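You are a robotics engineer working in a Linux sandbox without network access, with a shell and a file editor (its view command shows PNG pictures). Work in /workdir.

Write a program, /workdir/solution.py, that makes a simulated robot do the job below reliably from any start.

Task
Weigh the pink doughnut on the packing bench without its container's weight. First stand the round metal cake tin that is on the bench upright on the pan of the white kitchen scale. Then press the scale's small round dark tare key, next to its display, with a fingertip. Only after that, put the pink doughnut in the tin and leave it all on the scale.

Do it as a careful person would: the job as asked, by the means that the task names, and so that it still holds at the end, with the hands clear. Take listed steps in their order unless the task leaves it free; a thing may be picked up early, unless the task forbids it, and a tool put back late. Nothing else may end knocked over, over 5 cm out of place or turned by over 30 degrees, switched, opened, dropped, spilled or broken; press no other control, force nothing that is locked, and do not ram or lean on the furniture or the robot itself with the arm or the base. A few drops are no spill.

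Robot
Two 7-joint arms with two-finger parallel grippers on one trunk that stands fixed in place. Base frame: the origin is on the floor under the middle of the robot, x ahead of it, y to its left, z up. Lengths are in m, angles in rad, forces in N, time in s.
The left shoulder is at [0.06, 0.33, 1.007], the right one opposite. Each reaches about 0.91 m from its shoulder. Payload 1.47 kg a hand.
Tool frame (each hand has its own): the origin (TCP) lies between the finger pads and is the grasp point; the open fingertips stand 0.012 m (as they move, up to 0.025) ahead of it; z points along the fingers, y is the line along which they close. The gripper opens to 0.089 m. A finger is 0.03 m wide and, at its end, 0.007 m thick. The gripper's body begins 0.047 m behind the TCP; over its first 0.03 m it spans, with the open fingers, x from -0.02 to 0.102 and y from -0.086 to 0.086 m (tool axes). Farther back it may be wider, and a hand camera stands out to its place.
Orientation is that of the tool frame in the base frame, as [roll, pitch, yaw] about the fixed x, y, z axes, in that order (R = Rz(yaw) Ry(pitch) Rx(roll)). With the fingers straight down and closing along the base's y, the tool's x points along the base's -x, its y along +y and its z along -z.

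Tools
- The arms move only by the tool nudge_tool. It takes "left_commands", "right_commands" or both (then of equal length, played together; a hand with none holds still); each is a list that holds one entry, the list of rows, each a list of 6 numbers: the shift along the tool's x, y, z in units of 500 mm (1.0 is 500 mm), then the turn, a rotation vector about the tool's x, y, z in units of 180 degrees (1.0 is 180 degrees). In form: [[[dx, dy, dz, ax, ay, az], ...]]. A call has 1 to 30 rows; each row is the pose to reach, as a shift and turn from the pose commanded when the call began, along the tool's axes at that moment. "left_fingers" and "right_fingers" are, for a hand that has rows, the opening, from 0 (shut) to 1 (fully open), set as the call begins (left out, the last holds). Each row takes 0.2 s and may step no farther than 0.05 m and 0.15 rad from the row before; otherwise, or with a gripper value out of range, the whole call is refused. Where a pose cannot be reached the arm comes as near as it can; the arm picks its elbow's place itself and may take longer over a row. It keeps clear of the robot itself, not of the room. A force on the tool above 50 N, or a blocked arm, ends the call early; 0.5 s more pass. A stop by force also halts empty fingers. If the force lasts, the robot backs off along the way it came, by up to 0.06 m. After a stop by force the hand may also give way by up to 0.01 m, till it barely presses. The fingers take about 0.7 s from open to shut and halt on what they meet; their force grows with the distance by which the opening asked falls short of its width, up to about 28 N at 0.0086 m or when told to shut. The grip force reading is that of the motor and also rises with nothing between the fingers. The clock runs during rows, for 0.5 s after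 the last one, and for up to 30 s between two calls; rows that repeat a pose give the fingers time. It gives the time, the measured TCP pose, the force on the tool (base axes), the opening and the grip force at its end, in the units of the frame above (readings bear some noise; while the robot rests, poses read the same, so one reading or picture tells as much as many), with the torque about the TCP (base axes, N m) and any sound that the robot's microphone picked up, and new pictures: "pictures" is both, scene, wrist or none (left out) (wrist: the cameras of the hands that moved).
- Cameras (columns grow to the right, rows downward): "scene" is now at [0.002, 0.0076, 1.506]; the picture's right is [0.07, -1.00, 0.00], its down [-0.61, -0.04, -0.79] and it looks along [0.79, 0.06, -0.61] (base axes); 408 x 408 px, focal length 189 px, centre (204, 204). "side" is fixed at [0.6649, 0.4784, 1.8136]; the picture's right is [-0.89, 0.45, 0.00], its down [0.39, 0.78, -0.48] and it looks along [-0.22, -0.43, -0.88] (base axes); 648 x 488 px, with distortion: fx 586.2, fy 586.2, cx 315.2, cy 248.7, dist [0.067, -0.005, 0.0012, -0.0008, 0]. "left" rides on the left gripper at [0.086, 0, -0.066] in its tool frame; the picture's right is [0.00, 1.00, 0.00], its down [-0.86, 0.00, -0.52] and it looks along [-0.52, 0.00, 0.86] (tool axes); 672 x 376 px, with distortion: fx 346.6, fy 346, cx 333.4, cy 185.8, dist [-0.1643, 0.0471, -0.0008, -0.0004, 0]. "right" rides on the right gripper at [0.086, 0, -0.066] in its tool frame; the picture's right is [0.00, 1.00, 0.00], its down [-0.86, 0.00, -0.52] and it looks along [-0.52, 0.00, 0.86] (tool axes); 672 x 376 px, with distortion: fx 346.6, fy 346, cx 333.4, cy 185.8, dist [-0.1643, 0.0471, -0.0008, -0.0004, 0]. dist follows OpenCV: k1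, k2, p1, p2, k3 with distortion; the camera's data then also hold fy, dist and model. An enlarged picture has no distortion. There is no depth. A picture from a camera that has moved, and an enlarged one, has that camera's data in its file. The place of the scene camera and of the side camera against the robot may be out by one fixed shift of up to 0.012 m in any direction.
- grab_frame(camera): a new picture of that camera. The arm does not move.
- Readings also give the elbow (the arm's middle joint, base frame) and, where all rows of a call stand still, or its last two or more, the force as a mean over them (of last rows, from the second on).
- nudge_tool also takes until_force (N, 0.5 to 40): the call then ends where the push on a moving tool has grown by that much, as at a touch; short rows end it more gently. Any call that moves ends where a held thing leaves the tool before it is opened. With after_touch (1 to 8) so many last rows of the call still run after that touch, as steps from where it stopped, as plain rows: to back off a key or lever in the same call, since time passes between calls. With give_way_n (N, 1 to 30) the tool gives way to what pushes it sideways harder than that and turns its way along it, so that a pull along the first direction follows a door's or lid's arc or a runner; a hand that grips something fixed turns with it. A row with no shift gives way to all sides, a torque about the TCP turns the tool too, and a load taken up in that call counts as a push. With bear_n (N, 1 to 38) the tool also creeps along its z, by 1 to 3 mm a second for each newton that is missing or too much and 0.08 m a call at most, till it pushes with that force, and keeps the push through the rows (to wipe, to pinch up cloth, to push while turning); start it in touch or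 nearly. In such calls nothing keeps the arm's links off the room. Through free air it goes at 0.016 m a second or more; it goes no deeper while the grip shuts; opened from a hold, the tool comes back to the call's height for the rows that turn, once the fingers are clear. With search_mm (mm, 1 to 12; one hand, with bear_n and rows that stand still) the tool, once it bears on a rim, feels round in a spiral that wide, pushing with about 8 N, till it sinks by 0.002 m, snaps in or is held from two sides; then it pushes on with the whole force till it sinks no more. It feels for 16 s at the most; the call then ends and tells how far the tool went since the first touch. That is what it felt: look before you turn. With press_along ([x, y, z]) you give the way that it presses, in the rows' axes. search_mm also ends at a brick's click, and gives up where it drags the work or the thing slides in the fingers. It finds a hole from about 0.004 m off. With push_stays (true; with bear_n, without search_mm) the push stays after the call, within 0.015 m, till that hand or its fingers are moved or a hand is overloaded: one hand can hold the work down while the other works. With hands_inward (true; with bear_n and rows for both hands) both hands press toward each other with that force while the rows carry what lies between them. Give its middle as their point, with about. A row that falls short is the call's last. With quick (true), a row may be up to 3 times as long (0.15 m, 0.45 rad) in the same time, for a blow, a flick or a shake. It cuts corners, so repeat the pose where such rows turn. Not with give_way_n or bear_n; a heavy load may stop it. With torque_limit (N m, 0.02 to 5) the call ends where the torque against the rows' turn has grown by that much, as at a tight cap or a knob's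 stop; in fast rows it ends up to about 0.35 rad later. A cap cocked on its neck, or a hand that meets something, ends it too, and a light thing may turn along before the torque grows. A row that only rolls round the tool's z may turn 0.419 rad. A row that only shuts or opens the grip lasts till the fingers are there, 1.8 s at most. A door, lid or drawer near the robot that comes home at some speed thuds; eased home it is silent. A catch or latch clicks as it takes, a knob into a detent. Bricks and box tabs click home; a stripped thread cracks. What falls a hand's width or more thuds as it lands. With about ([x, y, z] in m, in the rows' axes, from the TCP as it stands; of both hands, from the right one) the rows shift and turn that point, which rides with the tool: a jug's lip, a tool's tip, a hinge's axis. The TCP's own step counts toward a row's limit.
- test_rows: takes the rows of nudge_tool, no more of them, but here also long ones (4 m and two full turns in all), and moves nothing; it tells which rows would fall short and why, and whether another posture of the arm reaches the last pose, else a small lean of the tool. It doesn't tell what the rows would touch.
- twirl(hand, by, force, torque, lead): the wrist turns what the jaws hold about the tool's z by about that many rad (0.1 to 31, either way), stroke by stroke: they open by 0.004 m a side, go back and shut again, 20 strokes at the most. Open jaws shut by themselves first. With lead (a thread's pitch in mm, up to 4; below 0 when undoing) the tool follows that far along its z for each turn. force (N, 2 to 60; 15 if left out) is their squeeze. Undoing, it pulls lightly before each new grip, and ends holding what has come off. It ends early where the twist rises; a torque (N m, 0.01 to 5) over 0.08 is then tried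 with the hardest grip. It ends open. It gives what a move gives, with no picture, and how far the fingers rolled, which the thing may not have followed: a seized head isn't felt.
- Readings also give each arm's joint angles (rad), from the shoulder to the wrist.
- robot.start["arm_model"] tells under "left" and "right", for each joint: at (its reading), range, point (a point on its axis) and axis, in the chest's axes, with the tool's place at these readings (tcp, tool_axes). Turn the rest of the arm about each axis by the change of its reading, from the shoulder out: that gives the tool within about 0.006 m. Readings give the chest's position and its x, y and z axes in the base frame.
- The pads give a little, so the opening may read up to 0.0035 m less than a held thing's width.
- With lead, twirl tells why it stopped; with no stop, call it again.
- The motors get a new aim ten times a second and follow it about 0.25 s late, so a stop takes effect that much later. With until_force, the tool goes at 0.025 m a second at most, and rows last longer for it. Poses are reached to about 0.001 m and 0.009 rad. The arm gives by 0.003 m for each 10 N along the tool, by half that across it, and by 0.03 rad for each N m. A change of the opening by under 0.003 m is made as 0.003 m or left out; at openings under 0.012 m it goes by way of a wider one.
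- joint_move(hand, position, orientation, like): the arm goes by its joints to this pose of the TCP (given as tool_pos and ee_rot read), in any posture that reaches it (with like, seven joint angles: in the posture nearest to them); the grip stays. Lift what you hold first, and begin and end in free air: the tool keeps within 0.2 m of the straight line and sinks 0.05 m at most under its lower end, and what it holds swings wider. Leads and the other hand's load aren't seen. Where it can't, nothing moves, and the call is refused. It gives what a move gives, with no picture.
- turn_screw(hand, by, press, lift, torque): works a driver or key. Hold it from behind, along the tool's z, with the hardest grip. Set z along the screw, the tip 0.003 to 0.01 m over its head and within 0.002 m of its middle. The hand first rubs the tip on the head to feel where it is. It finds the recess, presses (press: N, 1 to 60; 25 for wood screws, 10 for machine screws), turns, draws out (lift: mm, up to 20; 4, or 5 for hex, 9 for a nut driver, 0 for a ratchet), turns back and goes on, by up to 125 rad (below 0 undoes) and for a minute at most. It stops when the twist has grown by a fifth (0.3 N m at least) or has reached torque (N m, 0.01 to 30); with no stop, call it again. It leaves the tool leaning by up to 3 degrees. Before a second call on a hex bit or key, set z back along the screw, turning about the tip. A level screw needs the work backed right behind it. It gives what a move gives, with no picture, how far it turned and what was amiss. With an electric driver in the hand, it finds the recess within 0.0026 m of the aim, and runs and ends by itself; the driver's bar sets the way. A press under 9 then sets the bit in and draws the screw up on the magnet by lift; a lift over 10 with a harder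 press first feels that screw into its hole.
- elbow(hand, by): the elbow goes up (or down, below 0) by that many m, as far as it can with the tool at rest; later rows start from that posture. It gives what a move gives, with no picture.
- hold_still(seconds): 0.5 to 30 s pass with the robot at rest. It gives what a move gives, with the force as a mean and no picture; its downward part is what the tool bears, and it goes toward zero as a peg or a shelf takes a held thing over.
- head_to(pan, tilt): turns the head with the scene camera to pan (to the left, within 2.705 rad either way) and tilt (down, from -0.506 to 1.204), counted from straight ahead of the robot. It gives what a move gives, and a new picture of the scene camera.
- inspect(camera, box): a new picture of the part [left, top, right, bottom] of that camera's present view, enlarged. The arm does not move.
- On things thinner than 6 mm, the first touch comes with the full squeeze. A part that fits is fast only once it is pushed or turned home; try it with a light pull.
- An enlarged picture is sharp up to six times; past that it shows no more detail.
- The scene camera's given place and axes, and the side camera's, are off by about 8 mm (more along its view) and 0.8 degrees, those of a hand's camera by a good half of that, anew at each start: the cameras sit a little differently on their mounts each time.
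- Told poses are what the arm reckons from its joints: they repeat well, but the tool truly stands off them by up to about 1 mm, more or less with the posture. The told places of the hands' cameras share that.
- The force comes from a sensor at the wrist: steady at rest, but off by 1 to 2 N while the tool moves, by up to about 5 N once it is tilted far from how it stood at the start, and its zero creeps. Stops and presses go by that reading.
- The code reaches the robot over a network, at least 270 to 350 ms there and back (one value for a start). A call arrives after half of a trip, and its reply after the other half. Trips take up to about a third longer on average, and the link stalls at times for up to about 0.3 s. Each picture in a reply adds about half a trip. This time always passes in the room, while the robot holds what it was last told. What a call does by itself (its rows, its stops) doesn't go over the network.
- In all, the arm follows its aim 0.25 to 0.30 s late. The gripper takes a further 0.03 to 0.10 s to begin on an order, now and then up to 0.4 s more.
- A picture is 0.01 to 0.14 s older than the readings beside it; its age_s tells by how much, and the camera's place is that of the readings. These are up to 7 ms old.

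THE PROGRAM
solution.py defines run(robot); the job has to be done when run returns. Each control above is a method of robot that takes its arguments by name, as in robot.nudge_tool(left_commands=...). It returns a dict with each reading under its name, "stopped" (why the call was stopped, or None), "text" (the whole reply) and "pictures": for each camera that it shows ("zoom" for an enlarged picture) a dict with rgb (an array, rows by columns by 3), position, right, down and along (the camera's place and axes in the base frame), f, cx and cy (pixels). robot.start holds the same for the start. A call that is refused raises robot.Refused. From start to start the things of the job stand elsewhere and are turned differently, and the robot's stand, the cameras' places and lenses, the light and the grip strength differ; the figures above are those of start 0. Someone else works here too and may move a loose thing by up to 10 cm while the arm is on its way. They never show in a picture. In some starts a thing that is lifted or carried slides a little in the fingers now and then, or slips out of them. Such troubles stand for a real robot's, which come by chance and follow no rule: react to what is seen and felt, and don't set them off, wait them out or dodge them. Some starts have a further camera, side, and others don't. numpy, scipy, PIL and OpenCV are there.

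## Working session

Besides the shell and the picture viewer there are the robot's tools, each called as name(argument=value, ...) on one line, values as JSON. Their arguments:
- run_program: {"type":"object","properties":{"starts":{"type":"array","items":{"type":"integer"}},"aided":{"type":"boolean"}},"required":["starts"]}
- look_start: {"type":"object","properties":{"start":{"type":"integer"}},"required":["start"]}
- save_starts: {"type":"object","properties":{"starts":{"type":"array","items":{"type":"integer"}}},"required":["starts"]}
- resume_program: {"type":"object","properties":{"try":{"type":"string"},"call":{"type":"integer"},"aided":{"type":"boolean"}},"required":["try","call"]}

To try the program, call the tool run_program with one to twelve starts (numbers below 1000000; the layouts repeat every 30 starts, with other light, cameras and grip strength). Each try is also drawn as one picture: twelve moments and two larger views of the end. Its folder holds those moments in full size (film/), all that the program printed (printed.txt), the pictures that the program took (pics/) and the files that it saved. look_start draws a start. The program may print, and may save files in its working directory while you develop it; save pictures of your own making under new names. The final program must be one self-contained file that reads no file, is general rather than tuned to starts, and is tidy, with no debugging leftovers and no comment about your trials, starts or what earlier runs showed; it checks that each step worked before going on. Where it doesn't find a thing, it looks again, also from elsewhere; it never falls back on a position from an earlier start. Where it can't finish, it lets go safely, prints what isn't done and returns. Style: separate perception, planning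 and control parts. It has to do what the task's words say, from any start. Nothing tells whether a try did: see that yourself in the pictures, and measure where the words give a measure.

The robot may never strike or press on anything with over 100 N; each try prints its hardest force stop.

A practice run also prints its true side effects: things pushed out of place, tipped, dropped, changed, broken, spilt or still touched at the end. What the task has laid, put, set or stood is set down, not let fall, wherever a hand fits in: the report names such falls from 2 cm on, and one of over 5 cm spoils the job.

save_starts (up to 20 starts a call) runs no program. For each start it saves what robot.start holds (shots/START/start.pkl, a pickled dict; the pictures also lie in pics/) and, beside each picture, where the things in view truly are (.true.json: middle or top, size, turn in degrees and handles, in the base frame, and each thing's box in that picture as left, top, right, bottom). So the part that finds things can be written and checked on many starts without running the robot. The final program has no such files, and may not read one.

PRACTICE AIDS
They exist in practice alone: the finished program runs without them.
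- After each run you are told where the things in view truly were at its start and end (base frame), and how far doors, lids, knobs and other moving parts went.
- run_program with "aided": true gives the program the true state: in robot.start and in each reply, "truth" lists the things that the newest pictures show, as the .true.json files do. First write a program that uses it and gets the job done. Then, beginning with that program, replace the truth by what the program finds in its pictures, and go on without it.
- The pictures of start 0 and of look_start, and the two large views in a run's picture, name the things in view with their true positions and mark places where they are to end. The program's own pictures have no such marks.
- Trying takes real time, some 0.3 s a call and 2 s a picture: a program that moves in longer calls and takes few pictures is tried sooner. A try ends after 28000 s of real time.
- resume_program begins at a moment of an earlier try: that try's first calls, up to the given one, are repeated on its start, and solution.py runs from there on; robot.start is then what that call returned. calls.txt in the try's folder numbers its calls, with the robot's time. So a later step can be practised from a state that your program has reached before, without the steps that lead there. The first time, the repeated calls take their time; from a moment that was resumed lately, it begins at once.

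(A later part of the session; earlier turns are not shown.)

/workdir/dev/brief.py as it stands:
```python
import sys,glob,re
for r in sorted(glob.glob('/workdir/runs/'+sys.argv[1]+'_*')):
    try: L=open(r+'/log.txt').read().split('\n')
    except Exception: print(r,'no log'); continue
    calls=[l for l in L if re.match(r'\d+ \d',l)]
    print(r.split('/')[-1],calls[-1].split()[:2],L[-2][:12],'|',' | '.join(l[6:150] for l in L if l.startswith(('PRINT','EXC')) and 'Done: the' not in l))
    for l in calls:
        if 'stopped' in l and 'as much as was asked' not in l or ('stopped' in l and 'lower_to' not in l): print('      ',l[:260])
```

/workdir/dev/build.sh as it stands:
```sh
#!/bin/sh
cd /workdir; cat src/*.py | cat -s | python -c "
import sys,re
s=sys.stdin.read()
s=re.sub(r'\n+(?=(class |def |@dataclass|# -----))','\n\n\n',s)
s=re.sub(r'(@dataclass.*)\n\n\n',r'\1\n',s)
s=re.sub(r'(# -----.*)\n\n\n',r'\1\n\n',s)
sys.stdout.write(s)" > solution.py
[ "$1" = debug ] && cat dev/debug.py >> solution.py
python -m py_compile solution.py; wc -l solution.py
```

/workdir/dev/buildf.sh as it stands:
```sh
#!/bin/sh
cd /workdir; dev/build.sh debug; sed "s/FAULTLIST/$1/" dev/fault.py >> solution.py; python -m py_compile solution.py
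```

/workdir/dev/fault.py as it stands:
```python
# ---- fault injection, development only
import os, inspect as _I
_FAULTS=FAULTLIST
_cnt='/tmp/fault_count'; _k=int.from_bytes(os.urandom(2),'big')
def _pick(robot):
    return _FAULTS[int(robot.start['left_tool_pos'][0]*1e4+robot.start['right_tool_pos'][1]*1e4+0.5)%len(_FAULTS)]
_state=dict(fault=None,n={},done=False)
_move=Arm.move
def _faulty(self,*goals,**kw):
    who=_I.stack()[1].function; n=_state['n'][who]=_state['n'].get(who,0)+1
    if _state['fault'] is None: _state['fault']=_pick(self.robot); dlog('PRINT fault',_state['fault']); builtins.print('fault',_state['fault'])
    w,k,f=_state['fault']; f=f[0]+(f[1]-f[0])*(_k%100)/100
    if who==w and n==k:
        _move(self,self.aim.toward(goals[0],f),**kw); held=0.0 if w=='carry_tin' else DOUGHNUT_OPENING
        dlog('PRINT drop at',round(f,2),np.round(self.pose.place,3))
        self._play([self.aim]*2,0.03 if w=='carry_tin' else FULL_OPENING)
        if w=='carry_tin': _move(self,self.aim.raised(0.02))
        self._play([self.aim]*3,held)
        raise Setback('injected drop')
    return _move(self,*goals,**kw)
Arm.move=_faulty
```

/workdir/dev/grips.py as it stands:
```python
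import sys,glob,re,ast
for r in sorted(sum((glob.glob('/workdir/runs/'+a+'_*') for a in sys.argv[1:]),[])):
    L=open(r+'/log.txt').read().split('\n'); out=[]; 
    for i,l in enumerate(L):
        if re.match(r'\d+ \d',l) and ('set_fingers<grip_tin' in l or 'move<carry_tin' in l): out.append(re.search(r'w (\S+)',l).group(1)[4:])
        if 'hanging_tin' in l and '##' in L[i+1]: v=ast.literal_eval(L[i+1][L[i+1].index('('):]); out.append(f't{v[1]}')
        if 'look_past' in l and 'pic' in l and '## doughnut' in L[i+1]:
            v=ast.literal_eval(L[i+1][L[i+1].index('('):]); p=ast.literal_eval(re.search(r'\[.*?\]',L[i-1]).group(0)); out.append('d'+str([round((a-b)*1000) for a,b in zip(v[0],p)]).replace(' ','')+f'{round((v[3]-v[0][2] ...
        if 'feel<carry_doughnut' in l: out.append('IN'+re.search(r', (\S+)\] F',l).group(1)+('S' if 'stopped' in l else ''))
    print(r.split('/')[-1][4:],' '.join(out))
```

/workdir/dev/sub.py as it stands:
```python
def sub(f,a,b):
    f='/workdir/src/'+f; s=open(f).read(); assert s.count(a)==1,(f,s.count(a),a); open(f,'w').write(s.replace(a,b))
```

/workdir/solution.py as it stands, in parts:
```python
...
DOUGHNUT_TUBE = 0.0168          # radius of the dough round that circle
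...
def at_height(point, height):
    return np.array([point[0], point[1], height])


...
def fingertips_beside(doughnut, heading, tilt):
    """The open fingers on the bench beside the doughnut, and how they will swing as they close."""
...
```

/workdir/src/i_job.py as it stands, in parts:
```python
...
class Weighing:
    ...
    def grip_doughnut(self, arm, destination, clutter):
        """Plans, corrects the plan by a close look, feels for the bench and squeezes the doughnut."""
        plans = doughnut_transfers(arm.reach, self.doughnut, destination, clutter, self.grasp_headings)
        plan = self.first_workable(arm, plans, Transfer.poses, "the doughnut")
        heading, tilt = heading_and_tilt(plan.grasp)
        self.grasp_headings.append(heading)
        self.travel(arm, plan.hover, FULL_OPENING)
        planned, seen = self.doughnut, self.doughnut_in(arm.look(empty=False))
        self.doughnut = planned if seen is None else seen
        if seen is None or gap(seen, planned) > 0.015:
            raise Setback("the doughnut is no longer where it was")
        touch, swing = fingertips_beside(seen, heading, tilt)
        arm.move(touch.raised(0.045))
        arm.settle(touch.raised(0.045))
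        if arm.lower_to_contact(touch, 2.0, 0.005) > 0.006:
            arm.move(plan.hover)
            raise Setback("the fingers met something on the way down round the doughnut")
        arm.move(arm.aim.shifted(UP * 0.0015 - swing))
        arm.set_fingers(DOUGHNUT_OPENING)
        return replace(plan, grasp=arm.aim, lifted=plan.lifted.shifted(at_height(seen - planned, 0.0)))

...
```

run_program(starts=[13,43,73,2,5,12,17,20], aided=true)

```text
start 13: the program ran to its end; ended at 129 s after 72 calls; force stops 0; side effects: none; picture: runs/021_start13/film.png
truly, at the start (base frame, m): round cake tin middle [0.77, -0.38, 0.89], turned 0.0 degrees; kitchen scale pan top [0.708, -0.11, 0.868], turned -90.0 degrees; kitchen scale tare button middle [0.604, -0.165, 0.869], slid to -0.0 (shut 0.0, open 0.002); doughnut middle [0.87, 0.01, 0.866]; order card middle [0.65, -0.33, 0.85], turned -90.0 degrees; cookie middle [0.665, 0.135, 0.861], turned 0.0 degrees
truly, at the end (base frame, m): round cake tin middle [0.709, -0.108, 0.908], turned 22.0 degrees; kitchen scale pan top [0.708, -0.11, 0.868], turned -90.0 degrees; kitchen scale tare button middle [0.604, -0.165, 0.869], slid to -0.0 (shut 0.0, open 0.002); doughnut middle [0.702, -0.104, 0.889]; bread roll middle [0.661, 0.365, 0.877]; order card middle [0.65, -0.48, 0.85], turned -85.0 degrees; order card middle [0.65, -0.33, 0.85], turned -90.0 degrees
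truly, parts that move: kitchen scale tare button slides from 0 (shut) to 2 (open) mm: -0 at the start, -0 to 1.2 on the way, -0 at the end
Done: the doughnut lies in the tin on the tared scale.

start 43: the program ran to its end; ended at 135 s after 71 calls; force stops 0; side effects: none; picture: runs/021_start43/film.png
truly, at the start (base frame, m): round cake tin middle [0.77, -0.38, 0.89], turned 0.0 degrees; kitchen scale pan top [0.708, -0.11, 0.868], turned -90.0 degrees; kitchen scale tare button middle [0.604, -0.165, 0.869], slid to -0.0 (shut 0.0, open 0.002); doughnut middle [0.87, 0.01, 0.866]
truly, at the end (base frame, m): round cake tin middle [0.71, -0.109, 0.908], turned 21.0 degrees; kitchen scale pan top [0.708, -0.11, 0.868], turned -90.0 degrees; kitchen scale tare button middle [0.604, -0.165, 0.869], slid to -0.0 (shut 0.0, open 0.002); doughnut middle [0.699, -0.101, 0.889]; bread roll middle [0.661, 0.365, 0.877]; order card middle [0.65, -0.48, 0.85], turned -85.0 degrees; order card middle [0.65, -0.33, 0.85], turned -90.0 degrees
truly, parts that move: kitchen scale tare button slides from 0 (shut) to 2 (open) mm: -0 at the start, -0 to 1.3 on the way, -0 at the end; spray bottle trigger turns from 0 (shut) to 20 (open) degrees: -0 at the start, -0 to -0 on the way, -0 at the end
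Done: the doughnut lies in the tin on the tared scale.

start 73: the program ran to its end; ended at 150 s after 84 calls; force stops 0; side effects: none; picture: runs/021_start73/film.png
truly, at the start (base frame, m): round cake tin middle [0.77, -0.38, 0.89], turned 0.0 degrees; kitchen scale pan top [0.708, -0.11, 0.868], turned -90.0 degrees; kitchen scale tare button middle [0.604, -0.165, 0.869], slid to -0.0 (shut 0.0, open 0.002); doughnut middle [0.87, 0.01, 0.866]
truly, at the end (base frame, m): round cake tin middle [0.708, -0.109, 0.908], turned 23.0 degrees; kitchen scale pan top [0.708, -0.11, 0.868], turned -90.0 degrees; kitchen scale tare button middle [0.604, -0.165, 0.869], slid to -0.0 (shut 0.0, open 0.002); doughnut middle [0.702, -0.103, 0.889]; bread roll middle [0.661, 0.365, 0.877]; order card middle [0.65, -0.48, 0.85], turned -85.0 degrees; order card middle [0.65, -0.33, 0.85], turned -90.0 degrees
truly, parts that move: kitchen scale tare button slides from 0 (shut) to 2 (open) mm: -0 at the start, -0 to 1.4 on the way, -0 at the end; spray bottle trigger turns from 0 (shut) to 20 (open) degrees: -0 at the start, -0 to -0 on the way, -0 at the end; desk fan speed dial turns from 0 (shut) to 120 (open) degrees: 0 at the start, 0 to 0 on the way, 0 at the end; desk fan vanes turns from 0 (shut) to 180 (open) degrees: 0 at the start, 0 to 0 on the way, 0 at the end
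Setback: the tin is no longer where it was.
Done: the doughnut lies in the tin on the tared scale.

start 2: the program ran to its end; ended at 121 s after 70 calls; force stops 0; side effects: none; picture: runs/021_start2/film.png
truly, at the start (base frame, m): round cake tin middle [0.67, -0.38, 0.89], turned 0.0 degrees; kitchen scale pan top [0.608, -0.11, 0.868], turned -90.0 degrees; kitchen scale tare button middle [0.504, -0.165, 0.869], slid to -0.0 (shut 0.0, open 0.002); doughnut middle [0.77, 0.01, 0.866]; order card middle [0.55, -0.33, 0.85], turned -90.0 degrees; cookie middle [0.565, 0.135, 0.861], turned 0.0 degrees; kitchen scale middle [0.59, -0.11, 0.859], turned -90.0 degrees; order card middle [0.55, -0.48, 0.85], turned -85.0 degrees; cookie middle [0.675, 0.135, 0.861], turned 70.0 degrees
truly, at the end (base frame, m): round cake tin middle [0.609, -0.109, 0.908], turned 26.0 degrees; kitchen scale pan top [0.608, -0.11, 0.868], turned -90.0 degrees; kitchen scale tare button middle [0.504, -0.165, 0.869], slid to -0.0 (shut 0.0, open 0.002); doughnut middle [0.597, -0.115, 0.889]; bread roll middle [0.561, 0.365, 0.877]; order card middle [0.55, -0.48, 0.85], turned -85.0 degrees; order card middle [0.55, -0.33, 0.85], turned -90.0 degrees; bread roll middle [0.68, 0.359, 0.877]; baking tray middle [0.62, 0.25, 0.859], turned 90.0 degrees; doughnut middle [0.68, 0.245, 0.87]
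truly, parts that move: kitchen scale tare button slides from 0 (shut) to 2 (open) mm: -0 at the start, -0 to 1.3 on the way, -0 at the end
Done: the doughnut lies in the tin on the tared scale.

start 5: the program ran to its end; ended at 122 s after 71 calls; force stops 0; side effects: none; picture: runs/021_start5/film.png
truly, at the start (base frame, m): round cake tin middle [0.72, -0.38, 0.89], turned 0.0 degrees; kitchen scale pan top [0.658, -0.11, 0.868], turned -90.0 degrees; kitchen scale tare button middle [0.554, -0.165, 0.869], slid to -0.0 (shut 0.0, open 0.002); doughnut middle [0.82, 0.01, 0.866]; order card middle [0.6, -0.33, 0.85], turned -90.0 degrees; order card middle [0.6, -0.48, 0.85], turned -85.0 degrees; kitchen scale middle [0.64, -0.11, 0.859], turned -90.0 degrees
truly, at the end (base frame, m): round cake tin middle [0.658, -0.109, 0.908], turned 24.0 degrees; kitchen scale pan top [0.658, -0.11, 0.868], turned -90.0 degrees; kitchen scale tare button middle [0.554, -0.165, 0.869], slid to -0.0 (shut 0.0, open 0.002); doughnut middle [0.646, -0.112, 0.889]; bread roll middle [0.611, 0.365, 0.877]; order card middle [0.6, -0.48, 0.85], turned -85.0 degrees; order card middle [0.6, -0.33, 0.85], turned -90.0 degrees; bread roll middle [0.73, 0.359, 0.877]
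truly, parts that move: kitchen scale tare button slides from 0 (shut) to 2 (open) mm: -0 at the start, -0 to 1.5 on the way, -0 at the end
Done: the doughnut lies in the tin on the tared scale.

start 12: the program ran to its end; ended at 138 s after 75 calls; force stops 0; side effects: none; picture: runs/021_start12/film.png
truly, at the start (base frame, m): round cake tin middle [0.276, -0.742, 0.89], turned -45.0 degrees; kitchen scale pan top [0.423, -0.508, 0.868], turned -135.0 degrees; kitchen scale tare button middle [0.311, -0.473, 0.869], slid to -0.0 (shut 0.0, open 0.002); doughnut middle [0.622, -0.537, 0.866]; order card middle [0.12, -0.728, 0.85], turned -130.0 degrees; order card middle [0.227, -0.622, 0.85], turned -135.0 degrees; desk fan vanes middle [0.155, -1.112, 1.115], turned to 0.0 degrees (shut 0.0, open 180.0); sponge middle [-0.12, -0.94, 0.866]; spray bottle middle [0.361, -0.969, 0.985], turned -135.0 degrees; rubber stamp middle [0.41, -0.749, 0.889], turned -130.0 degrees
truly, at the end (base frame, m): round cake tin middle [0.424, -0.506, 0.908], turned -8.0 degrees; kitchen scale pan top [0.423, -0.508, 0.868], turned -135.0 degrees; kitchen scale tare button middle [0.311, -0.473, 0.869], slid to -0.0 (shut 0.0, open 0.002); doughnut middle [0.413, -0.501, 0.889]; kitchen scale middle [0.41, -0.495, 0.859], turned -135.0 degrees; cookie middle [0.566, -0.304, 0.861], turned -45.0 degrees; cookie middle [0.644, -0.382, 0.861], turned 25.0 degrees; doughnut middle [0.725, -0.307, 0.87]
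truly, parts that move: kitchen scale tare button slides from 0 (shut) to 2 (open) mm: -0 at the start, -0 to 1.5 on the way, -0 at the end; desk fan vanes turns from 0 (shut) to 180 (open) degrees: 0 at the start, 0 to 0 on the way, 0 at the end; desk fan speed dial turns from 0 (shut) to 120 (open) degrees: 0 at the start, 0 to 0 on the way, 0 at the end
Done: the doughnut lies in the tin on the tared scale.

start 17: the program ran to its end; ended at 131 s after 71 calls; force stops 0; side effects: none; picture: runs/021_start17/film.png
truly, at the start (base frame, m): round cake tin middle [0.77, -0.33, 0.89], turned 0.0 degrees; kitchen scale pan top [0.708, -0.06, 0.868], turned -90.0 degrees; kitchen scale tare button middle [0.604, -0.115, 0.869], slid to -0.0 (shut 0.0, open 0.002); doughnut middle [0.87, 0.06, 0.866]; cookie middle [0.665, 0.185, 0.861], turned 0.0 degrees; kitchen scale middle [0.69, -0.06, 0.859], turned -90.0 degrees
truly, at the end (base frame, m): round cake tin middle [0.709, -0.058, 0.908], turned 21.0 degrees; kitchen scale pan top [0.708, -0.06, 0.868], turned -90.0 degrees; kitchen scale tare button middle [0.604, -0.115, 0.869], slid to -0.0 (shut 0.0, open 0.002); doughnut middle [0.698, -0.051, 0.889]; bread roll middle [0.661, 0.415, 0.877]; order card middle [0.65, -0.43, 0.85], turned -85.0 degrees; order card middle [0.65, -0.28, 0.85], turned -90.0 degrees
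truly, parts that move: kitchen scale tare button slides from 0 (shut) to 2 (open) mm: -0 at the start, -0 to 1.4 on the way, -0 at the end; spray bottle trigger turns from 0 (shut) to 20 (open) degrees: -0 at the start, -0 to -0 on the way, -0 at the end
Done: the doughnut lies in the tin on the tared scale.

start 20: the program ran to its end; ended at 129 s after 72 calls; force stops 0; side effects: none; picture: runs/021_start20/film.png
truly, at the start (base frame, m): round cake tin middle [0.77, -0.23, 0.89], turned 0.0 degrees; kitchen scale pan top [0.708, 0.04, 0.868], turned -90.0 degrees; kitchen scale tare button middle [0.604, -0.015, 0.869], slid to -0.0 (shut 0.0, open 0.002); doughnut middle [0.87, 0.16, 0.866]; sponge middle [0.63, -0.65, 0.866]; cookie middle [0.665, 0.285, 0.861], turned 0.0 degrees
truly, at the end (base frame, m): round cake tin middle [0.707, 0.039, 0.908], turned 23.0 degrees; kitchen scale pan top [0.708, 0.04, 0.868], turned -90.0 degrees; kitchen scale tare button middle [0.604, -0.015, 0.869], slid to -0.0 (shut 0.0, open 0.002); doughnut middle [0.698, 0.045, 0.889]; bread roll middle [0.661, 0.515, 0.877]; order card middle [0.65, -0.33, 0.85], turned -85.0 degrees; cookie middle [0.665, 0.285, 0.861], turned 0.0 degrees; sponge middle [0.63, -0.65, 0.866]; baking tray middle [0.72, 0.4, 0.859], turned 90.0 degrees
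truly, parts that move: kitchen scale tare button slides from 0 (shut) to 2 (open) mm: -0 at the start, -0 to 1.4 on the way, -0 at the end; spray bottle trigger turns from 0 (shut) to 20 (open) degrees: -0 at the start, -0 to -0 on the way, -0 at the end; desk fan speed dial turns from 0 (shut) to 120 (open) degrees: 0 at the start, 0 to 0 on the way, 0 at the end; desk fan vanes turns from 0 (shut) to 180 (open) degrees: 0 at the start, 0 to 0 on the way, 0 at the end
Done: the doughnut lies in the tin on the tared scale.
```

```bash
cd /workdir; python dev/brief.py 021; python dev/grips.py 021; for r in runs/021_*; do echo $r $(grep -h "contact " $r/log.txt | grep -v "^[0-9]" | awk '{print $2":"$3}') $(grep -E "set_fingers<grip_dough" $r/log.txt | awk '{print $3}'); done
```

```text
021_start12 ['75', '137.4'] bench 0.8503 | 
021_start13 ['72', '128.7'] bench 0.8507 | 
021_start17 ['71', '131.2'] bench 0.8516 | 
021_start2 ['70', '121.3'] bench 0.8498 | 
021_start20 ['72', '129.2'] bench 0.8510 | 
021_start43 ['71', '134.9'] bench 0.8504 | 
021_start5 ['71', '121.4'] bench 0.8507 | 
021_start73 ['84', '149.5'] bench 0.8512 | Setback: the tin is no longer where it was.
runs/021_start12 move_tin:0.1 press_tare:-0.6 grip_doughnut:0.3 lower_into_tin:-0.1 r
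runs/021_start13 move_tin:-0.4 press_tare:-0.9 grip_doughnut:-1.3 lower_into_tin:0.3 l
runs/021_start17 move_tin:0.6 press_tare:-1.9 grip_doughnut:0.7 lower_into_tin:-0.7 l
runs/021_start2 move_tin:0.4 press_tare:-0.8 grip_doughnut:-0.1 lower_into_tin:-0.2 r
runs/021_start20 move_tin:0.3 press_tare:-1.3 grip_doughnut:1.1 lower_into_tin:0.5 l
runs/021_start43 move_tin:-0.1 press_tare:-0.8 grip_doughnut:-0.6 lower_into_tin:0.1 l
runs/021_start5 move_tin:-0.6 press_tare:-1.1 grip_doughnut:-0.2 lower_into_tin:0.3 r
runs/021_start73 move_tin:1.0 press_tare:-1.4 grip_doughnut:-1.0 lower_into_tin:0.6 lTraceback (most recent call last):
  File "/workdir/dev/grips.py", line 8, in <module>
    v=ast.literal_eval(L[i+1][L[i+1].index('('):]); p=ast.literal_eval(re.search(r'\[.*?\]',L[i-1]).group(0)); out.append('d'+str([round((a-b)*1000) for a,b in zip(v[0],p)]).replace(' ','')+f'{round((v[3]-v[0][2])*1000)}')
                                                                       ^^^^^^^^^^^^^^^^^^^^^^^^^^^^^^^^^^
AttributeError: 'NoneType' object has no attribute 'group'
```

View /workdir/runs/021_start13/film.png

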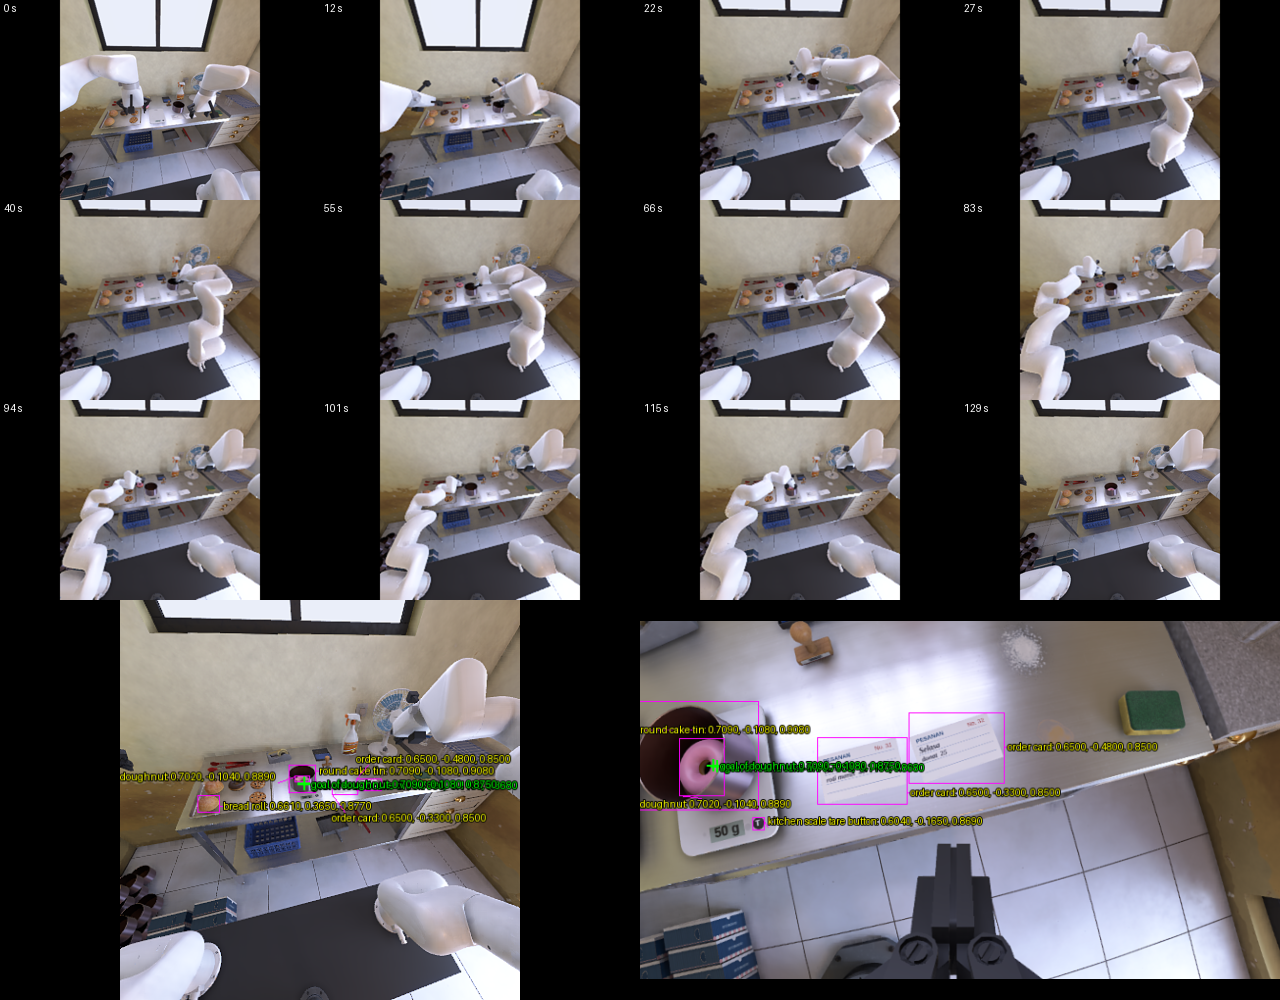

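```bash
cd /workdir; dev/buildf.sh "[('lower_into_tin',2,(0.25,0.75))]"
```

```text
1481 solution.py
```

run_program(starts=[0,13,20,5,17,11], aided=true)

```text
start 0: the program ran to its end; ended at 556 s after 307 calls; force stops 0; side effects: none; picture: runs/022_start0/film.png
truly, at the start (base frame, m): round cake tin middle [0.67, -0.28, 0.89], turned 0.0 degrees; kitchen scale pan top [0.608, -0.01, 0.868], turned -90.0 degrees; kitchen scale tare button middle [0.504, -0.065, 0.869], slid to -0.0 (shut 0.0, open 0.002); doughnut middle [0.77, 0.11, 0.866]; sponge middle [0.53, -0.7, 0.866]; cookie middle [0.565, 0.235, 0.861], turned 0.0 degrees; kitchen scale middle [0.59, -0.01, 0.859], turned -90.0 degrees
truly, at the end (base frame, m): round cake tin middle [0.607, -0.009, 0.908], turned 28.0 degrees; kitchen scale pan top [0.608, -0.01, 0.868], turned -90.0 degrees; kitchen scale tare button middle [0.504, -0.065, 0.869], slid to -0.0 (shut 0.0, open 0.002); doughnut middle [0.599, -0.003, 0.889]; bread roll middle [0.561, 0.465, 0.877]; order card middle [0.55, -0.38, 0.85], turned -85.0 degrees; bread roll middle [0.68, 0.459, 0.877]; baking tray middle [0.62, 0.35, 0.859], turned 90.0 degrees; doughnut middle [0.68, 0.345, 0.87]; cookie middle [0.565, 0.235, 0.861], turned 0.0 degrees; order card middle [0.55, -0.23, 0.85], turned -90.0 degrees; desk fan vanes middle [0.845, -0.627, 1.115], turned to 0.0 degrees (shut 0.0, open 180.0); sponge middle [0.53, -0.7, 0.866]
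truly, parts that move: kitchen scale tare button slides from 0 (shut) to 2 (open) mm: -0 at the start, -0 to 1.4 on the way, -0 at the end; desk fan speed dial turns from 0 (shut) to 120 (open) degrees: 0 at the start, 0 to 0 on the way, 0 at the end; desk fan vanes turns from 0 (shut) to 180 (open) degrees: 0 at the start, 0 to 0 on the way, 0 at the end
fault ('lower_into_tin', 2, (0.25, 0.75))
Setback: injected drop.
Setback: the fingers met something on the way down round the doughnut.
Setback: the fingers met something on the way down round the doughnut.
Setback: the fingers met something on the way down round the doughnut.
Setback: the fingers met something on the way down round the doughnut.
Setback: the fingers met something on the way down round the doughnut.
Done: the doughnut lies in the tin on the tared scale.

start 13: the program ran to its end; ended at 516 s after 300 calls; force stops 0; side effects: none; picture: runs/022_start13/film.png
truly, at the start (base frame, m): round cake tin middle [0.77, -0.38, 0.89], turned 0.0 degrees; kitchen scale pan top [0.708, -0.11, 0.868], turned -90.0 degrees; kitchen scale tare button middle [0.604, -0.165, 0.869], slid to -0.0 (shut 0.0, open 0.002); doughnut middle [0.87, 0.01, 0.866]; order card middle [0.65, -0.33, 0.85], turned -90.0 degrees; cookie middle [0.665, 0.135, 0.861], turned 0.0 degrees
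truly, at the end (base frame, m): round cake tin middle [0.708, -0.108, 0.908], turned 19.0 degrees; kitchen scale pan top [0.707, -0.11, 0.868], turned -90.0 degrees; kitchen scale tare button middle [0.603, -0.165, 0.869], slid to -0.0 (shut 0.0, open 0.002); doughnut middle [0.701, -0.102, 0.889]; bread roll middle [0.661, 0.365, 0.877]; order card middle [0.65, -0.48, 0.85], turned -85.0 degrees; order card middle [0.65, -0.33, 0.85], turned -90.0 degrees
truly, parts that move: kitchen scale tare button slides from 0 (shut) to 2 (open) mm: -0 at the start, -0 to 1.3 on the way, -0 at the end
fault ('lower_into_tin', 2, (0.25, 0.75))
Setback: injected drop.
Setback: the doughnut lies too close to the tin.
Setback: the fingers met something on the way down round the doughnut.
Setback: the fingers met something on the way down round the doughnut.
Setback: the fingers met something on the way down round the doughnut.
Setback: the fingers met something on the way down round the doughnut.
Setback: the fingers met something on the way down round the doughnut.
Setback: the fingers met something on the way down round the doughnut.
Done: the doughnut lies in the tin on the tared scale.

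start 20: the program ran to its end; ended at 124 s after 73 calls; force stops 0; side effects: none; picture: runs/022_start20/film.png
truly, at the start (base frame, m): round cake tin middle [0.77, -0.23, 0.89], turned 0.0 degrees; kitchen scale pan top [0.708, 0.04, 0.868], turned -90.0 degrees; kitchen scale tare button middle [0.604, -0.015, 0.869], slid to -0.0 (shut 0.0, open 0.002); doughnut middle [0.87, 0.16, 0.866]; sponge middle [0.63, -0.65, 0.866]; cookie middle [0.665, 0.285, 0.861], turned 0.0 degrees
truly, at the end (base frame, m): round cake tin middle [0.705, 0.038, 0.908], turned 23.0 degrees; kitchen scale pan top [0.708, 0.04, 0.868], turned -90.0 degrees; kitchen scale tare button middle [0.604, -0.015, 0.869], slid to -0.0 (shut 0.0, open 0.002); doughnut middle [0.693, 0.023, 0.888]; bread roll middle [0.661, 0.515, 0.877]; order card middle [0.65, -0.33, 0.85], turned -85.0 degrees; cookie middle [0.665, 0.285, 0.861], turned 0.0 degrees; baking tray middle [0.72, 0.4, 0.859], turned 90.0 degrees; sponge middle [0.63, -0.65, 0.866]
truly, parts that move: kitchen scale tare button slides from 0 (shut) to 2 (open) mm: -0 at the start, -0 to 1.3 on the way, -0 at the end; spray bottle trigger turns from 0 (shut) to 20 (open) degrees: -0 at the start, -0 to -0 on the way, -0 at the end; desk fan speed dial turns from 0 (shut) to 120 (open) degrees: 0 at the start, 0 to 0 on the way, 0 at the end; desk fan vanes turns from 0 (shut) to 180 (open) degrees: 0 at the start, 0 to 0 on the way, 0 at the end
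fault ('lower_into_tin', 2, (0.25, 0.75))
Setback: injected drop.
Done: the doughnut lies in the tin on the tared scale.

start 5: the program ran to its end; ended at 328 s after 191 calls; force stops 0; side effects: none; picture: runs/022_start5/film.png
truly, at the start (base frame, m): round cake tin middle [0.72, -0.38, 0.89], turned 0.0 degrees; kitchen scale pan top [0.658, -0.11, 0.868], turned -90.0 degrees; kitchen scale tare button middle [0.554, -0.165, 0.869], slid to -0.0 (shut 0.0, open 0.002); doughnut middle [0.82, 0.01, 0.866]; order card middle [0.6, -0.33, 0.85], turned -90.0 degrees; order card middle [0.6, -0.48, 0.85], turned -85.0 degrees; kitchen scale middle [0.64, -0.11, 0.859], turned -90.0 degrees
truly, at the end (base frame, m): round cake tin middle [0.658, -0.111, 0.908], turned 23.0 degrees; kitchen scale pan top [0.658, -0.11, 0.868], turned -90.0 degrees; kitchen scale tare button middle [0.554, -0.165, 0.869], slid to -0.0 (shut 0.0, open 0.002); doughnut middle [0.646, -0.115, 0.888]; bread roll middle [0.611, 0.365, 0.877]; order card middle [0.6, -0.48, 0.85], turned -85.0 degrees; order card middle [0.6, -0.33, 0.85], turned -90.0 degrees; bread roll middle [0.73, 0.359, 0.877]
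truly, parts that move: kitchen scale tare button slides from 0 (shut) to 2 (open) mm: -0 at the start, -0 to 1.5 on the way, -0 at the end
fault ('lower_into_tin', 2, (0.25, 0.75))
Setback: injected drop.
Setback: the doughnut lies too close to the tin.
Done: the doughnut lies in the tin on the tared scale.

start 17: the program ran to its end; ended at 324 s after 177 calls; force stops 0; side effects: none; picture: runs/022_start17/film.png
truly, at the start (base frame, m): round cake tin middle [0.77, -0.33, 0.89], turned 0.0 degrees; kitchen scale pan top [0.708, -0.06, 0.868], turned -90.0 degrees; kitchen scale tare button middle [0.604, -0.115, 0.869], slid to -0.0 (shut 0.0, open 0.002); doughnut middle [0.87, 0.06, 0.866]; cookie middle [0.665, 0.185, 0.861], turned 0.0 degrees; kitchen scale middle [0.69, -0.06, 0.859], turned -90.0 degrees
truly, at the end (base frame, m): round cake tin middle [0.709, -0.057, 0.908], turned 19.0 degrees; kitchen scale pan top [0.708, -0.06, 0.868], turned -90.0 degrees; kitchen scale tare button middle [0.604, -0.115, 0.869], slid to -0.0 (shut 0.0, open 0.002); doughnut middle [0.696, -0.049, 0.889]; bread roll middle [0.661, 0.415, 0.877]; order card middle [0.65, -0.43, 0.85], turned -85.0 degrees; order card middle [0.65, -0.28, 0.85], turned -90.0 degrees
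truly, parts that move: kitchen scale tare button slides from 0 (shut) to 2 (open) mm: -0 at the start, -0 to 1.4 on the way, -0 at the end; spray bottle trigger turns from 0 (shut) to 20 (open) degrees: -0 at the start, -0 to -0 on the way, -0 at the end
fault ('lower_into_tin', 2, (0.25, 0.75))
Setback: injected drop.
Done: the doughnut lies in the tin on the tared scale.

start 11: the program ran to its end; ended at 173 s after 96 calls; force stops 0; side effects: none; picture: runs/022_start11/film.png
truly, at the start (base frame, m): round cake tin middle [0.67, -0.23, 0.89], turned 0.0 degrees; kitchen scale pan top [0.608, 0.04, 0.868], turned -90.0 degrees; kitchen scale tare button middle [0.504, -0.015, 0.869], slid to -0.0 (shut 0.0, open 0.002); doughnut middle [0.77, 0.16, 0.866]; kitchen scale middle [0.59, 0.04, 0.859], turned -90.0 degrees; cookie middle [0.565, 0.285, 0.861], turned 0.0 degrees; order card middle [0.55, -0.18, 0.85], turned -90.0 degrees
truly, at the end (base frame, m): round cake tin middle [0.607, 0.041, 0.908], turned 26.0 degrees; kitchen scale pan top [0.608, 0.04, 0.868], turned -90.0 degrees; kitchen scale tare button middle [0.504, -0.015, 0.869], slid to -0.0 (shut 0.0, open 0.002); doughnut middle [0.599, 0.044, 0.889]; bread roll middle [0.561, 0.515, 0.877]; order card middle [0.55, -0.33, 0.85], turned -85.0 degrees; baking tray middle [0.62, 0.4, 0.859], turned 90.0 degrees; cookie middle [0.565, 0.285, 0.861], turned 0.0 degrees; bread roll middle [0.68, 0.509, 0.877]; doughnut middle [0.68, 0.395, 0.87]; desk fan vanes middle [0.845, -0.577, 1.115], turned to 0.0 degrees (shut 0.0, open 180.0); sponge middle [0.53, -0.65, 0.866]; cookie middle [0.675, 0.285, 0.861], turned 70.0 degrees
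truly, parts that move: kitchen scale tare button slides from 0 (shut) to 2 (open) mm: -0 at the start, -0 to 1.3 on the way, -0 at the end; spray bottle trigger turns from 0 (shut) to 20 (open) degrees: -0 at the start, -0 to -0 on the way, -0 at the end; desk fan speed dial turns from 0 (shut) to 120 (open) degrees: 0 at the start, 0 to 0 on the way, 0 at the end; desk fan vanes turns from 0 (shut) to 180 (open) degrees: 0 at the start, 0 to 0 on the way, 0 at the end
fault ('lower_into_tin', 2, (0.25, 0.75))
Setback: injected drop.
Done: the doughnut lies in the tin on the tared scale.
```

```bash
cd /workdir; for s in 0 13; do echo == $s; awk '/drop at/{f=1} f' runs/022_start$s/log.txt | grep -E "PRINT|## dough|contact grip|doughnut_transfers|feel<lower_to_contact<grip_dou|grip_doughnut$|set_fingers<grip" -A0 --no-group-separator | sed 's/ stopped.*//' | cut -c1-140 | head -48; done
```

```text
== 0
PRINT drop at 0.26 [0.727 0.081 1.01 ]
   ## doughnut ([0.729, 0.099, 0.867], None, None, 0.883)
PRINT Setback: injected drop.
    doughnut_transfers [(np.float64(0.0), -0.3, 0.55), (np.float64(0.15), -0.15, 0.55)]
    doughnut_transfers [(np.float64(0.0), 0.56, 0.55), (np.float64(0.03), 0.56, 0.56)]
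85 142.0 r set_fingers<grip_tin<move_tin 3 [0.6361, -0.0671, 0.9365] F [1.6, -1.8, 0.3] w 0.0092   
    doughnut_transfers [(np.float64(1.25), -0.03, 0.5), (np.float64(1.31), 0.42, 0.5)]
105 pic 105_grip_doughnut
    contact grip_doughnut 5.7
111 188.4 l set_fingers<grip_doughnut<make_room 3 [0.7266, 0.1005, 0.8792] F [0.2, 0.4, 0.8] w 0.0744   
   ## doughnut ([0.714, 0.11, 0.867], None, None, 0.883)
    doughnut_transfers [(np.float64(4.59), -0.17, 0.5), (np.float64(4.7), -0.47, 0.5)]
135 pic 135_grip_doughnut
    contact grip_doughnut 24.9
PRINT Setback: the fingers met something on the way down round the doughnut.
    doughnut_transfers [(np.float64(4.61), -0.47, 0.5), (np.float64(4.73), -0.62, 0.5)]
154 pic 154_grip_doughnut
    contact grip_doughnut 24.3
PRINT Setback: the fingers met something on the way down round the doughnut.
    doughnut_transfers [(np.float64(4.98), 0.18, 0.5), (np.float64(5.2), -0.62, 0.5)]
173 pic 173_grip_doughnut
    contact grip_doughnut 23.5
PRINT Setback: the fingers met something on the way down round the doughnut.
   ## doughnut ([0.714, 0.11, 0.866], None, None, 0.883)
    doughnut_transfers [(np.float64(4.96), -0.62, 0.5), (np.float64(5.04), 0.43, 0.5)]
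193 pic 193_grip_doughnut
    contact grip_doughnut 22.9
PRINT Setback: the fingers met something on the way down round the doughnut.
   ## doughnut ([0.714, 0.11, 0.867], None, None, 0.883)
    doughnut_transfers [(np.float64(5.09), 0.68, 0.5), (np.float64(5.27), -1.07, 0.5)]
212 pic 212_grip_doughnut
    contact grip_doughnut 14.9
PRINT Setback: the fingers met something on the way down round the doughnut.
    doughnut_transfers [(np.float64(4.02), -1.32, 0.5), (np.float64(4.32), -1.32, 0.65)]
231 pic 231_grip_doughnut
    contact grip_doughnut 5.9
238 428.3 l set_fingers<grip_doughnut<make_room 3 [0.7126, 0.1148, 0.8747] F [-0.1, 0.4, 0.8] w 0.0725   
   ## doughnut ([0.776, 0.11, 0.867], None, None, 0.883)
259 471.1 r set_fingers<grip_tin<move_tin 3 [0.67, -0.3447, 0.9187] F [1.8, -1.6, 0.2] w 0.0096   
    doughnut_transfers [(np.float64(0.0), -0.3, 0.55), (np.float64(0.15), -0.15, 0.55)]
    doughnut_transfers [(np.float64(0.03), 0.55, 0.56), (np.float64(0.06), 0.55, 0.57)]
    doughnut_transfers [(np.float64(0.0), -0.29, 0.55), (np.float64(0.15), -0.14, 0.55)]
    doughnut_transfers [(np.float64(0.27), 0.55, 0.64), (np.float64(0.3), 0.55, 0.65)]
    doughnut_transfers [(np.float64(0.58), -0.8, 0.55), (np.float64(0.75), -1.05, 0.55)]
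289 pic 289_grip_doughnut
    contact grip_doughnut 5.4
295 531.8 l set_fingers<grip_doughnut<put_doughnut_in_tin 3 [0.7713, 0.113, 0.8739] F [-0.3, 0.4, 0.9] w 0.0744   
   ## doughnut ([0.777, 0.109, 0.994], None, None, 1.014)
== 13
PRINT drop at 0.48 [ 0.791 -0.046  1.009]
   ## doughnut ([0.779, -0.02, 0.878], None, None, 0.907)
PRINT Setback: injected drop.
    doughnut_transfers [(np.float64(0.0), -0.38, 0.91), (np.float64(0.15), -0.53, 0.91)]
    doughnut_transfers [(np.float64(1.97), -0.1, 1.04), (np.float64(1.97), -0.1, 1.04)]
    doughnut_transfers [(np.float64(0.0), -0.38, 0.91), (np.float64(0.15), -0.23, 0.91)]
    doughnut_transfers [(np.float64(1.97), -0.1, 1.04), (np.float64(1.97), -0.1, 1.04)]
    doughnut_transfers [(np.float64(0.0), -0.38, 0.91), (np.float64(0.15), -0.53, 0.91)]
    doughnut_transfers [(np.float64(1.97), -0.1, 1.04), (np.float64(1.97), -0.1, 1.04)]
PRINT Setback: the doughnut lies too close to the tin.
    doughnut_transfers [(np.float64(4.0), -1.45, 1.06), (np.float64(4.43), -0.3, 0.91)]
    doughnut_transfers [(np.float64(4.42), 0.9, 0.55), (np.float64(4.46), 0.25, 0.55)]
105 181.4 r set_fingers<grip_tin<move_tin 3 [0.7292, -0.1711, 0.9359] F [0.0, 0.0, 0.1] w 0.0095   
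    doughnut_transfers [(np.float64(4.64), 0.56, 0.84), (np.float64(4.72), 0.71, 0.84)]
124 pic 124_grip_doughnut
    contact grip_doughnut 15.2
PRINT Setback: the fingers met something on the way down round the doughnut.
   ## doughnut ([0.779, -0.019, 0.878], None, None, 0.906)
    doughnut_transfers [(np.float64(4.32), 0.4, 0.84), (np.float64(4.48), 0.1, 0.84)]
141 pic 141_grip_doughnut
    contact grip_doughnut 17.9
PRINT Setback: the fingers met something on the way down round the doughnut.
    doughnut_transfers [(np.float64(4.51), 0.71, 0.84), (np.float64(4.59), 0.26, 0.84)]
159 pic 159_grip_doughnut
    contact grip_doughnut 7.7
PRINT Setback: the fingers met something on the way down round the doughnut.
   ## doughnut ([0.78, -0.02, 0.878], None, None, 0.906)
    doughnut_transfers [(np.float64(4.58), 0.26, 0.84), (np.float64(4.88), 0.11, 0.84)]
176 pic 176_grip_doughnut
    contact grip_doughnut 16.1
PRINT Setback: the fingers met something on the way down round the doughnut.
    doughnut_transfers [(np.float64(4.4), 0.11, 0.84), (np.float64(4.42), 0.91, 0.69)]
193 pic 193_grip_doughnut
    contact grip_doughnut 17.3
PRINT Setback: the fingers met something on the way down round the doughnut.
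   ## doughnut ([0.781, -0.02, 0.878], None, None, 0.906)
    doughnut_transfers [(np.float64(4.98), -0.09, 0.84), (np.float64(5.07), 0.91, 0.84)]
210 pic 210_grip_doughnut
    contact grip_doughnut 17.0
PRINT Setback: the fingers met something on the way down round the doughnut.
   ## doughnut ([0.781, -0.019, 0.878], None, None, 0.906)
    doughnut_transfers [(np.float64(4.93), 0.9, 0.84), (np.float64(5.02), 1.15, 0.84)]
228 pic 228_grip_doughnut
   ## doughnut ([0.781, -0.02, 0.878], None, None, 0.906)
    contact grip_doughnut -4.8
233 391.1 r set_fingers<grip_doughnut<make_room 3 [0.7762, -0.0306, 0.8849] F [-0.2, -0.5, 0.4] w 0.0745   
   ## doughnut ([0.878, 0.013, 0.866], None, None, 0.883)
253 427.6 r set_fingers<grip_tin<move_tin 3 [0.7681, -0.4449, 0.9194] F [-0.2, -0.4, 0.0] w 0.0095   
```

```bash
cd /workdir; cat > /tmp/ed.py <<'E'
import sys; sys.path.insert(0,'/workdir/dev')
from sub import sub
J='i_job.py'
sub(J,'''        touch, swing = fingertips_beside(seen, heading, tilt)
''','''        seen = at_height(seen, max(seen[2], self.bench + DOUGHNUT_TUBE))
        touch, swing = fingertips_beside(seen, heading, tilt)
''')
E
python /tmp/ed.py; dev/build.sh; awk 'length>100{print FILENAME":"FNR": "length": "$0}' src/*.py; python -m pyflakes solution.py 2>&1 | head; python -m pycodestyle --max-line-length=100 solution.py 2>&1 | head -5
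```

```text
1428 solution.py
src/c_mount.py:38: 103:         normals *= np.sign(np.sum(normals * (view.project(beyond) - view.project(points)), 1))[:, None]
src/c_mount.py:54: 102:             error = least_squares(lambda e: (np.sum((pixels(e) - start) * normals, 1) - found)[clear],
src/d_ring.py:109: 102:     return (view.redness > 0.2) & (view.redness < 0.8) & (view.light > 0.35) & (view.blueness < -0.42)
src/e_scale.py:59: 101:     panel = view.sample(view.light, scale.point(DISPLAY_MIDDLE[0] + ahead, DISPLAY_MIDDLE[1] + left))
src/g_plan.py:44: 101:         poses = [pose_at(tilt) for tilt in np.arange(start, max(self.MOST_TILT, start + 0.01), 0.02)]
src/g_plan.py:85: 105:                         box_points((-0.02, 0.02), (inner, inner + 0.025), (-0.047, tip - 0.042), 0.008)])
src/g_plan.py:139: 101:     pose = hand_pose(rim - UP * TIN_GRIP_DEPTH - TIN_GRIP_BEHIND * direction(heading), heading, tilt)
src/g_plan.py:179: 101:     """The hand over the tin's middle and as deep in it as it fits, and the best tilt to grasp at."""
src/i_job.py:256: 101:             rise = seen[2] - TIN_HEIGHT - self.bench        # this close, it tells the bench's height
src/i_job.py:396: 102:         """Plans, corrects the plan by a close look, feels for the bench and squeezes the doughnut."""
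src/i_job.py:397: 103:         plans = doughnut_transfers(arm.reach, self.doughnut, destination, clutter, self.grasp_headings)
src/i_job.py:415: 103:         return replace(plan, grasp=arm.aim, lifted=plan.lifted.shifted(at_height(seen - planned, 0.0)))
python3.13: No module named pyflakes
python3.13: No module named pycodestyle
```

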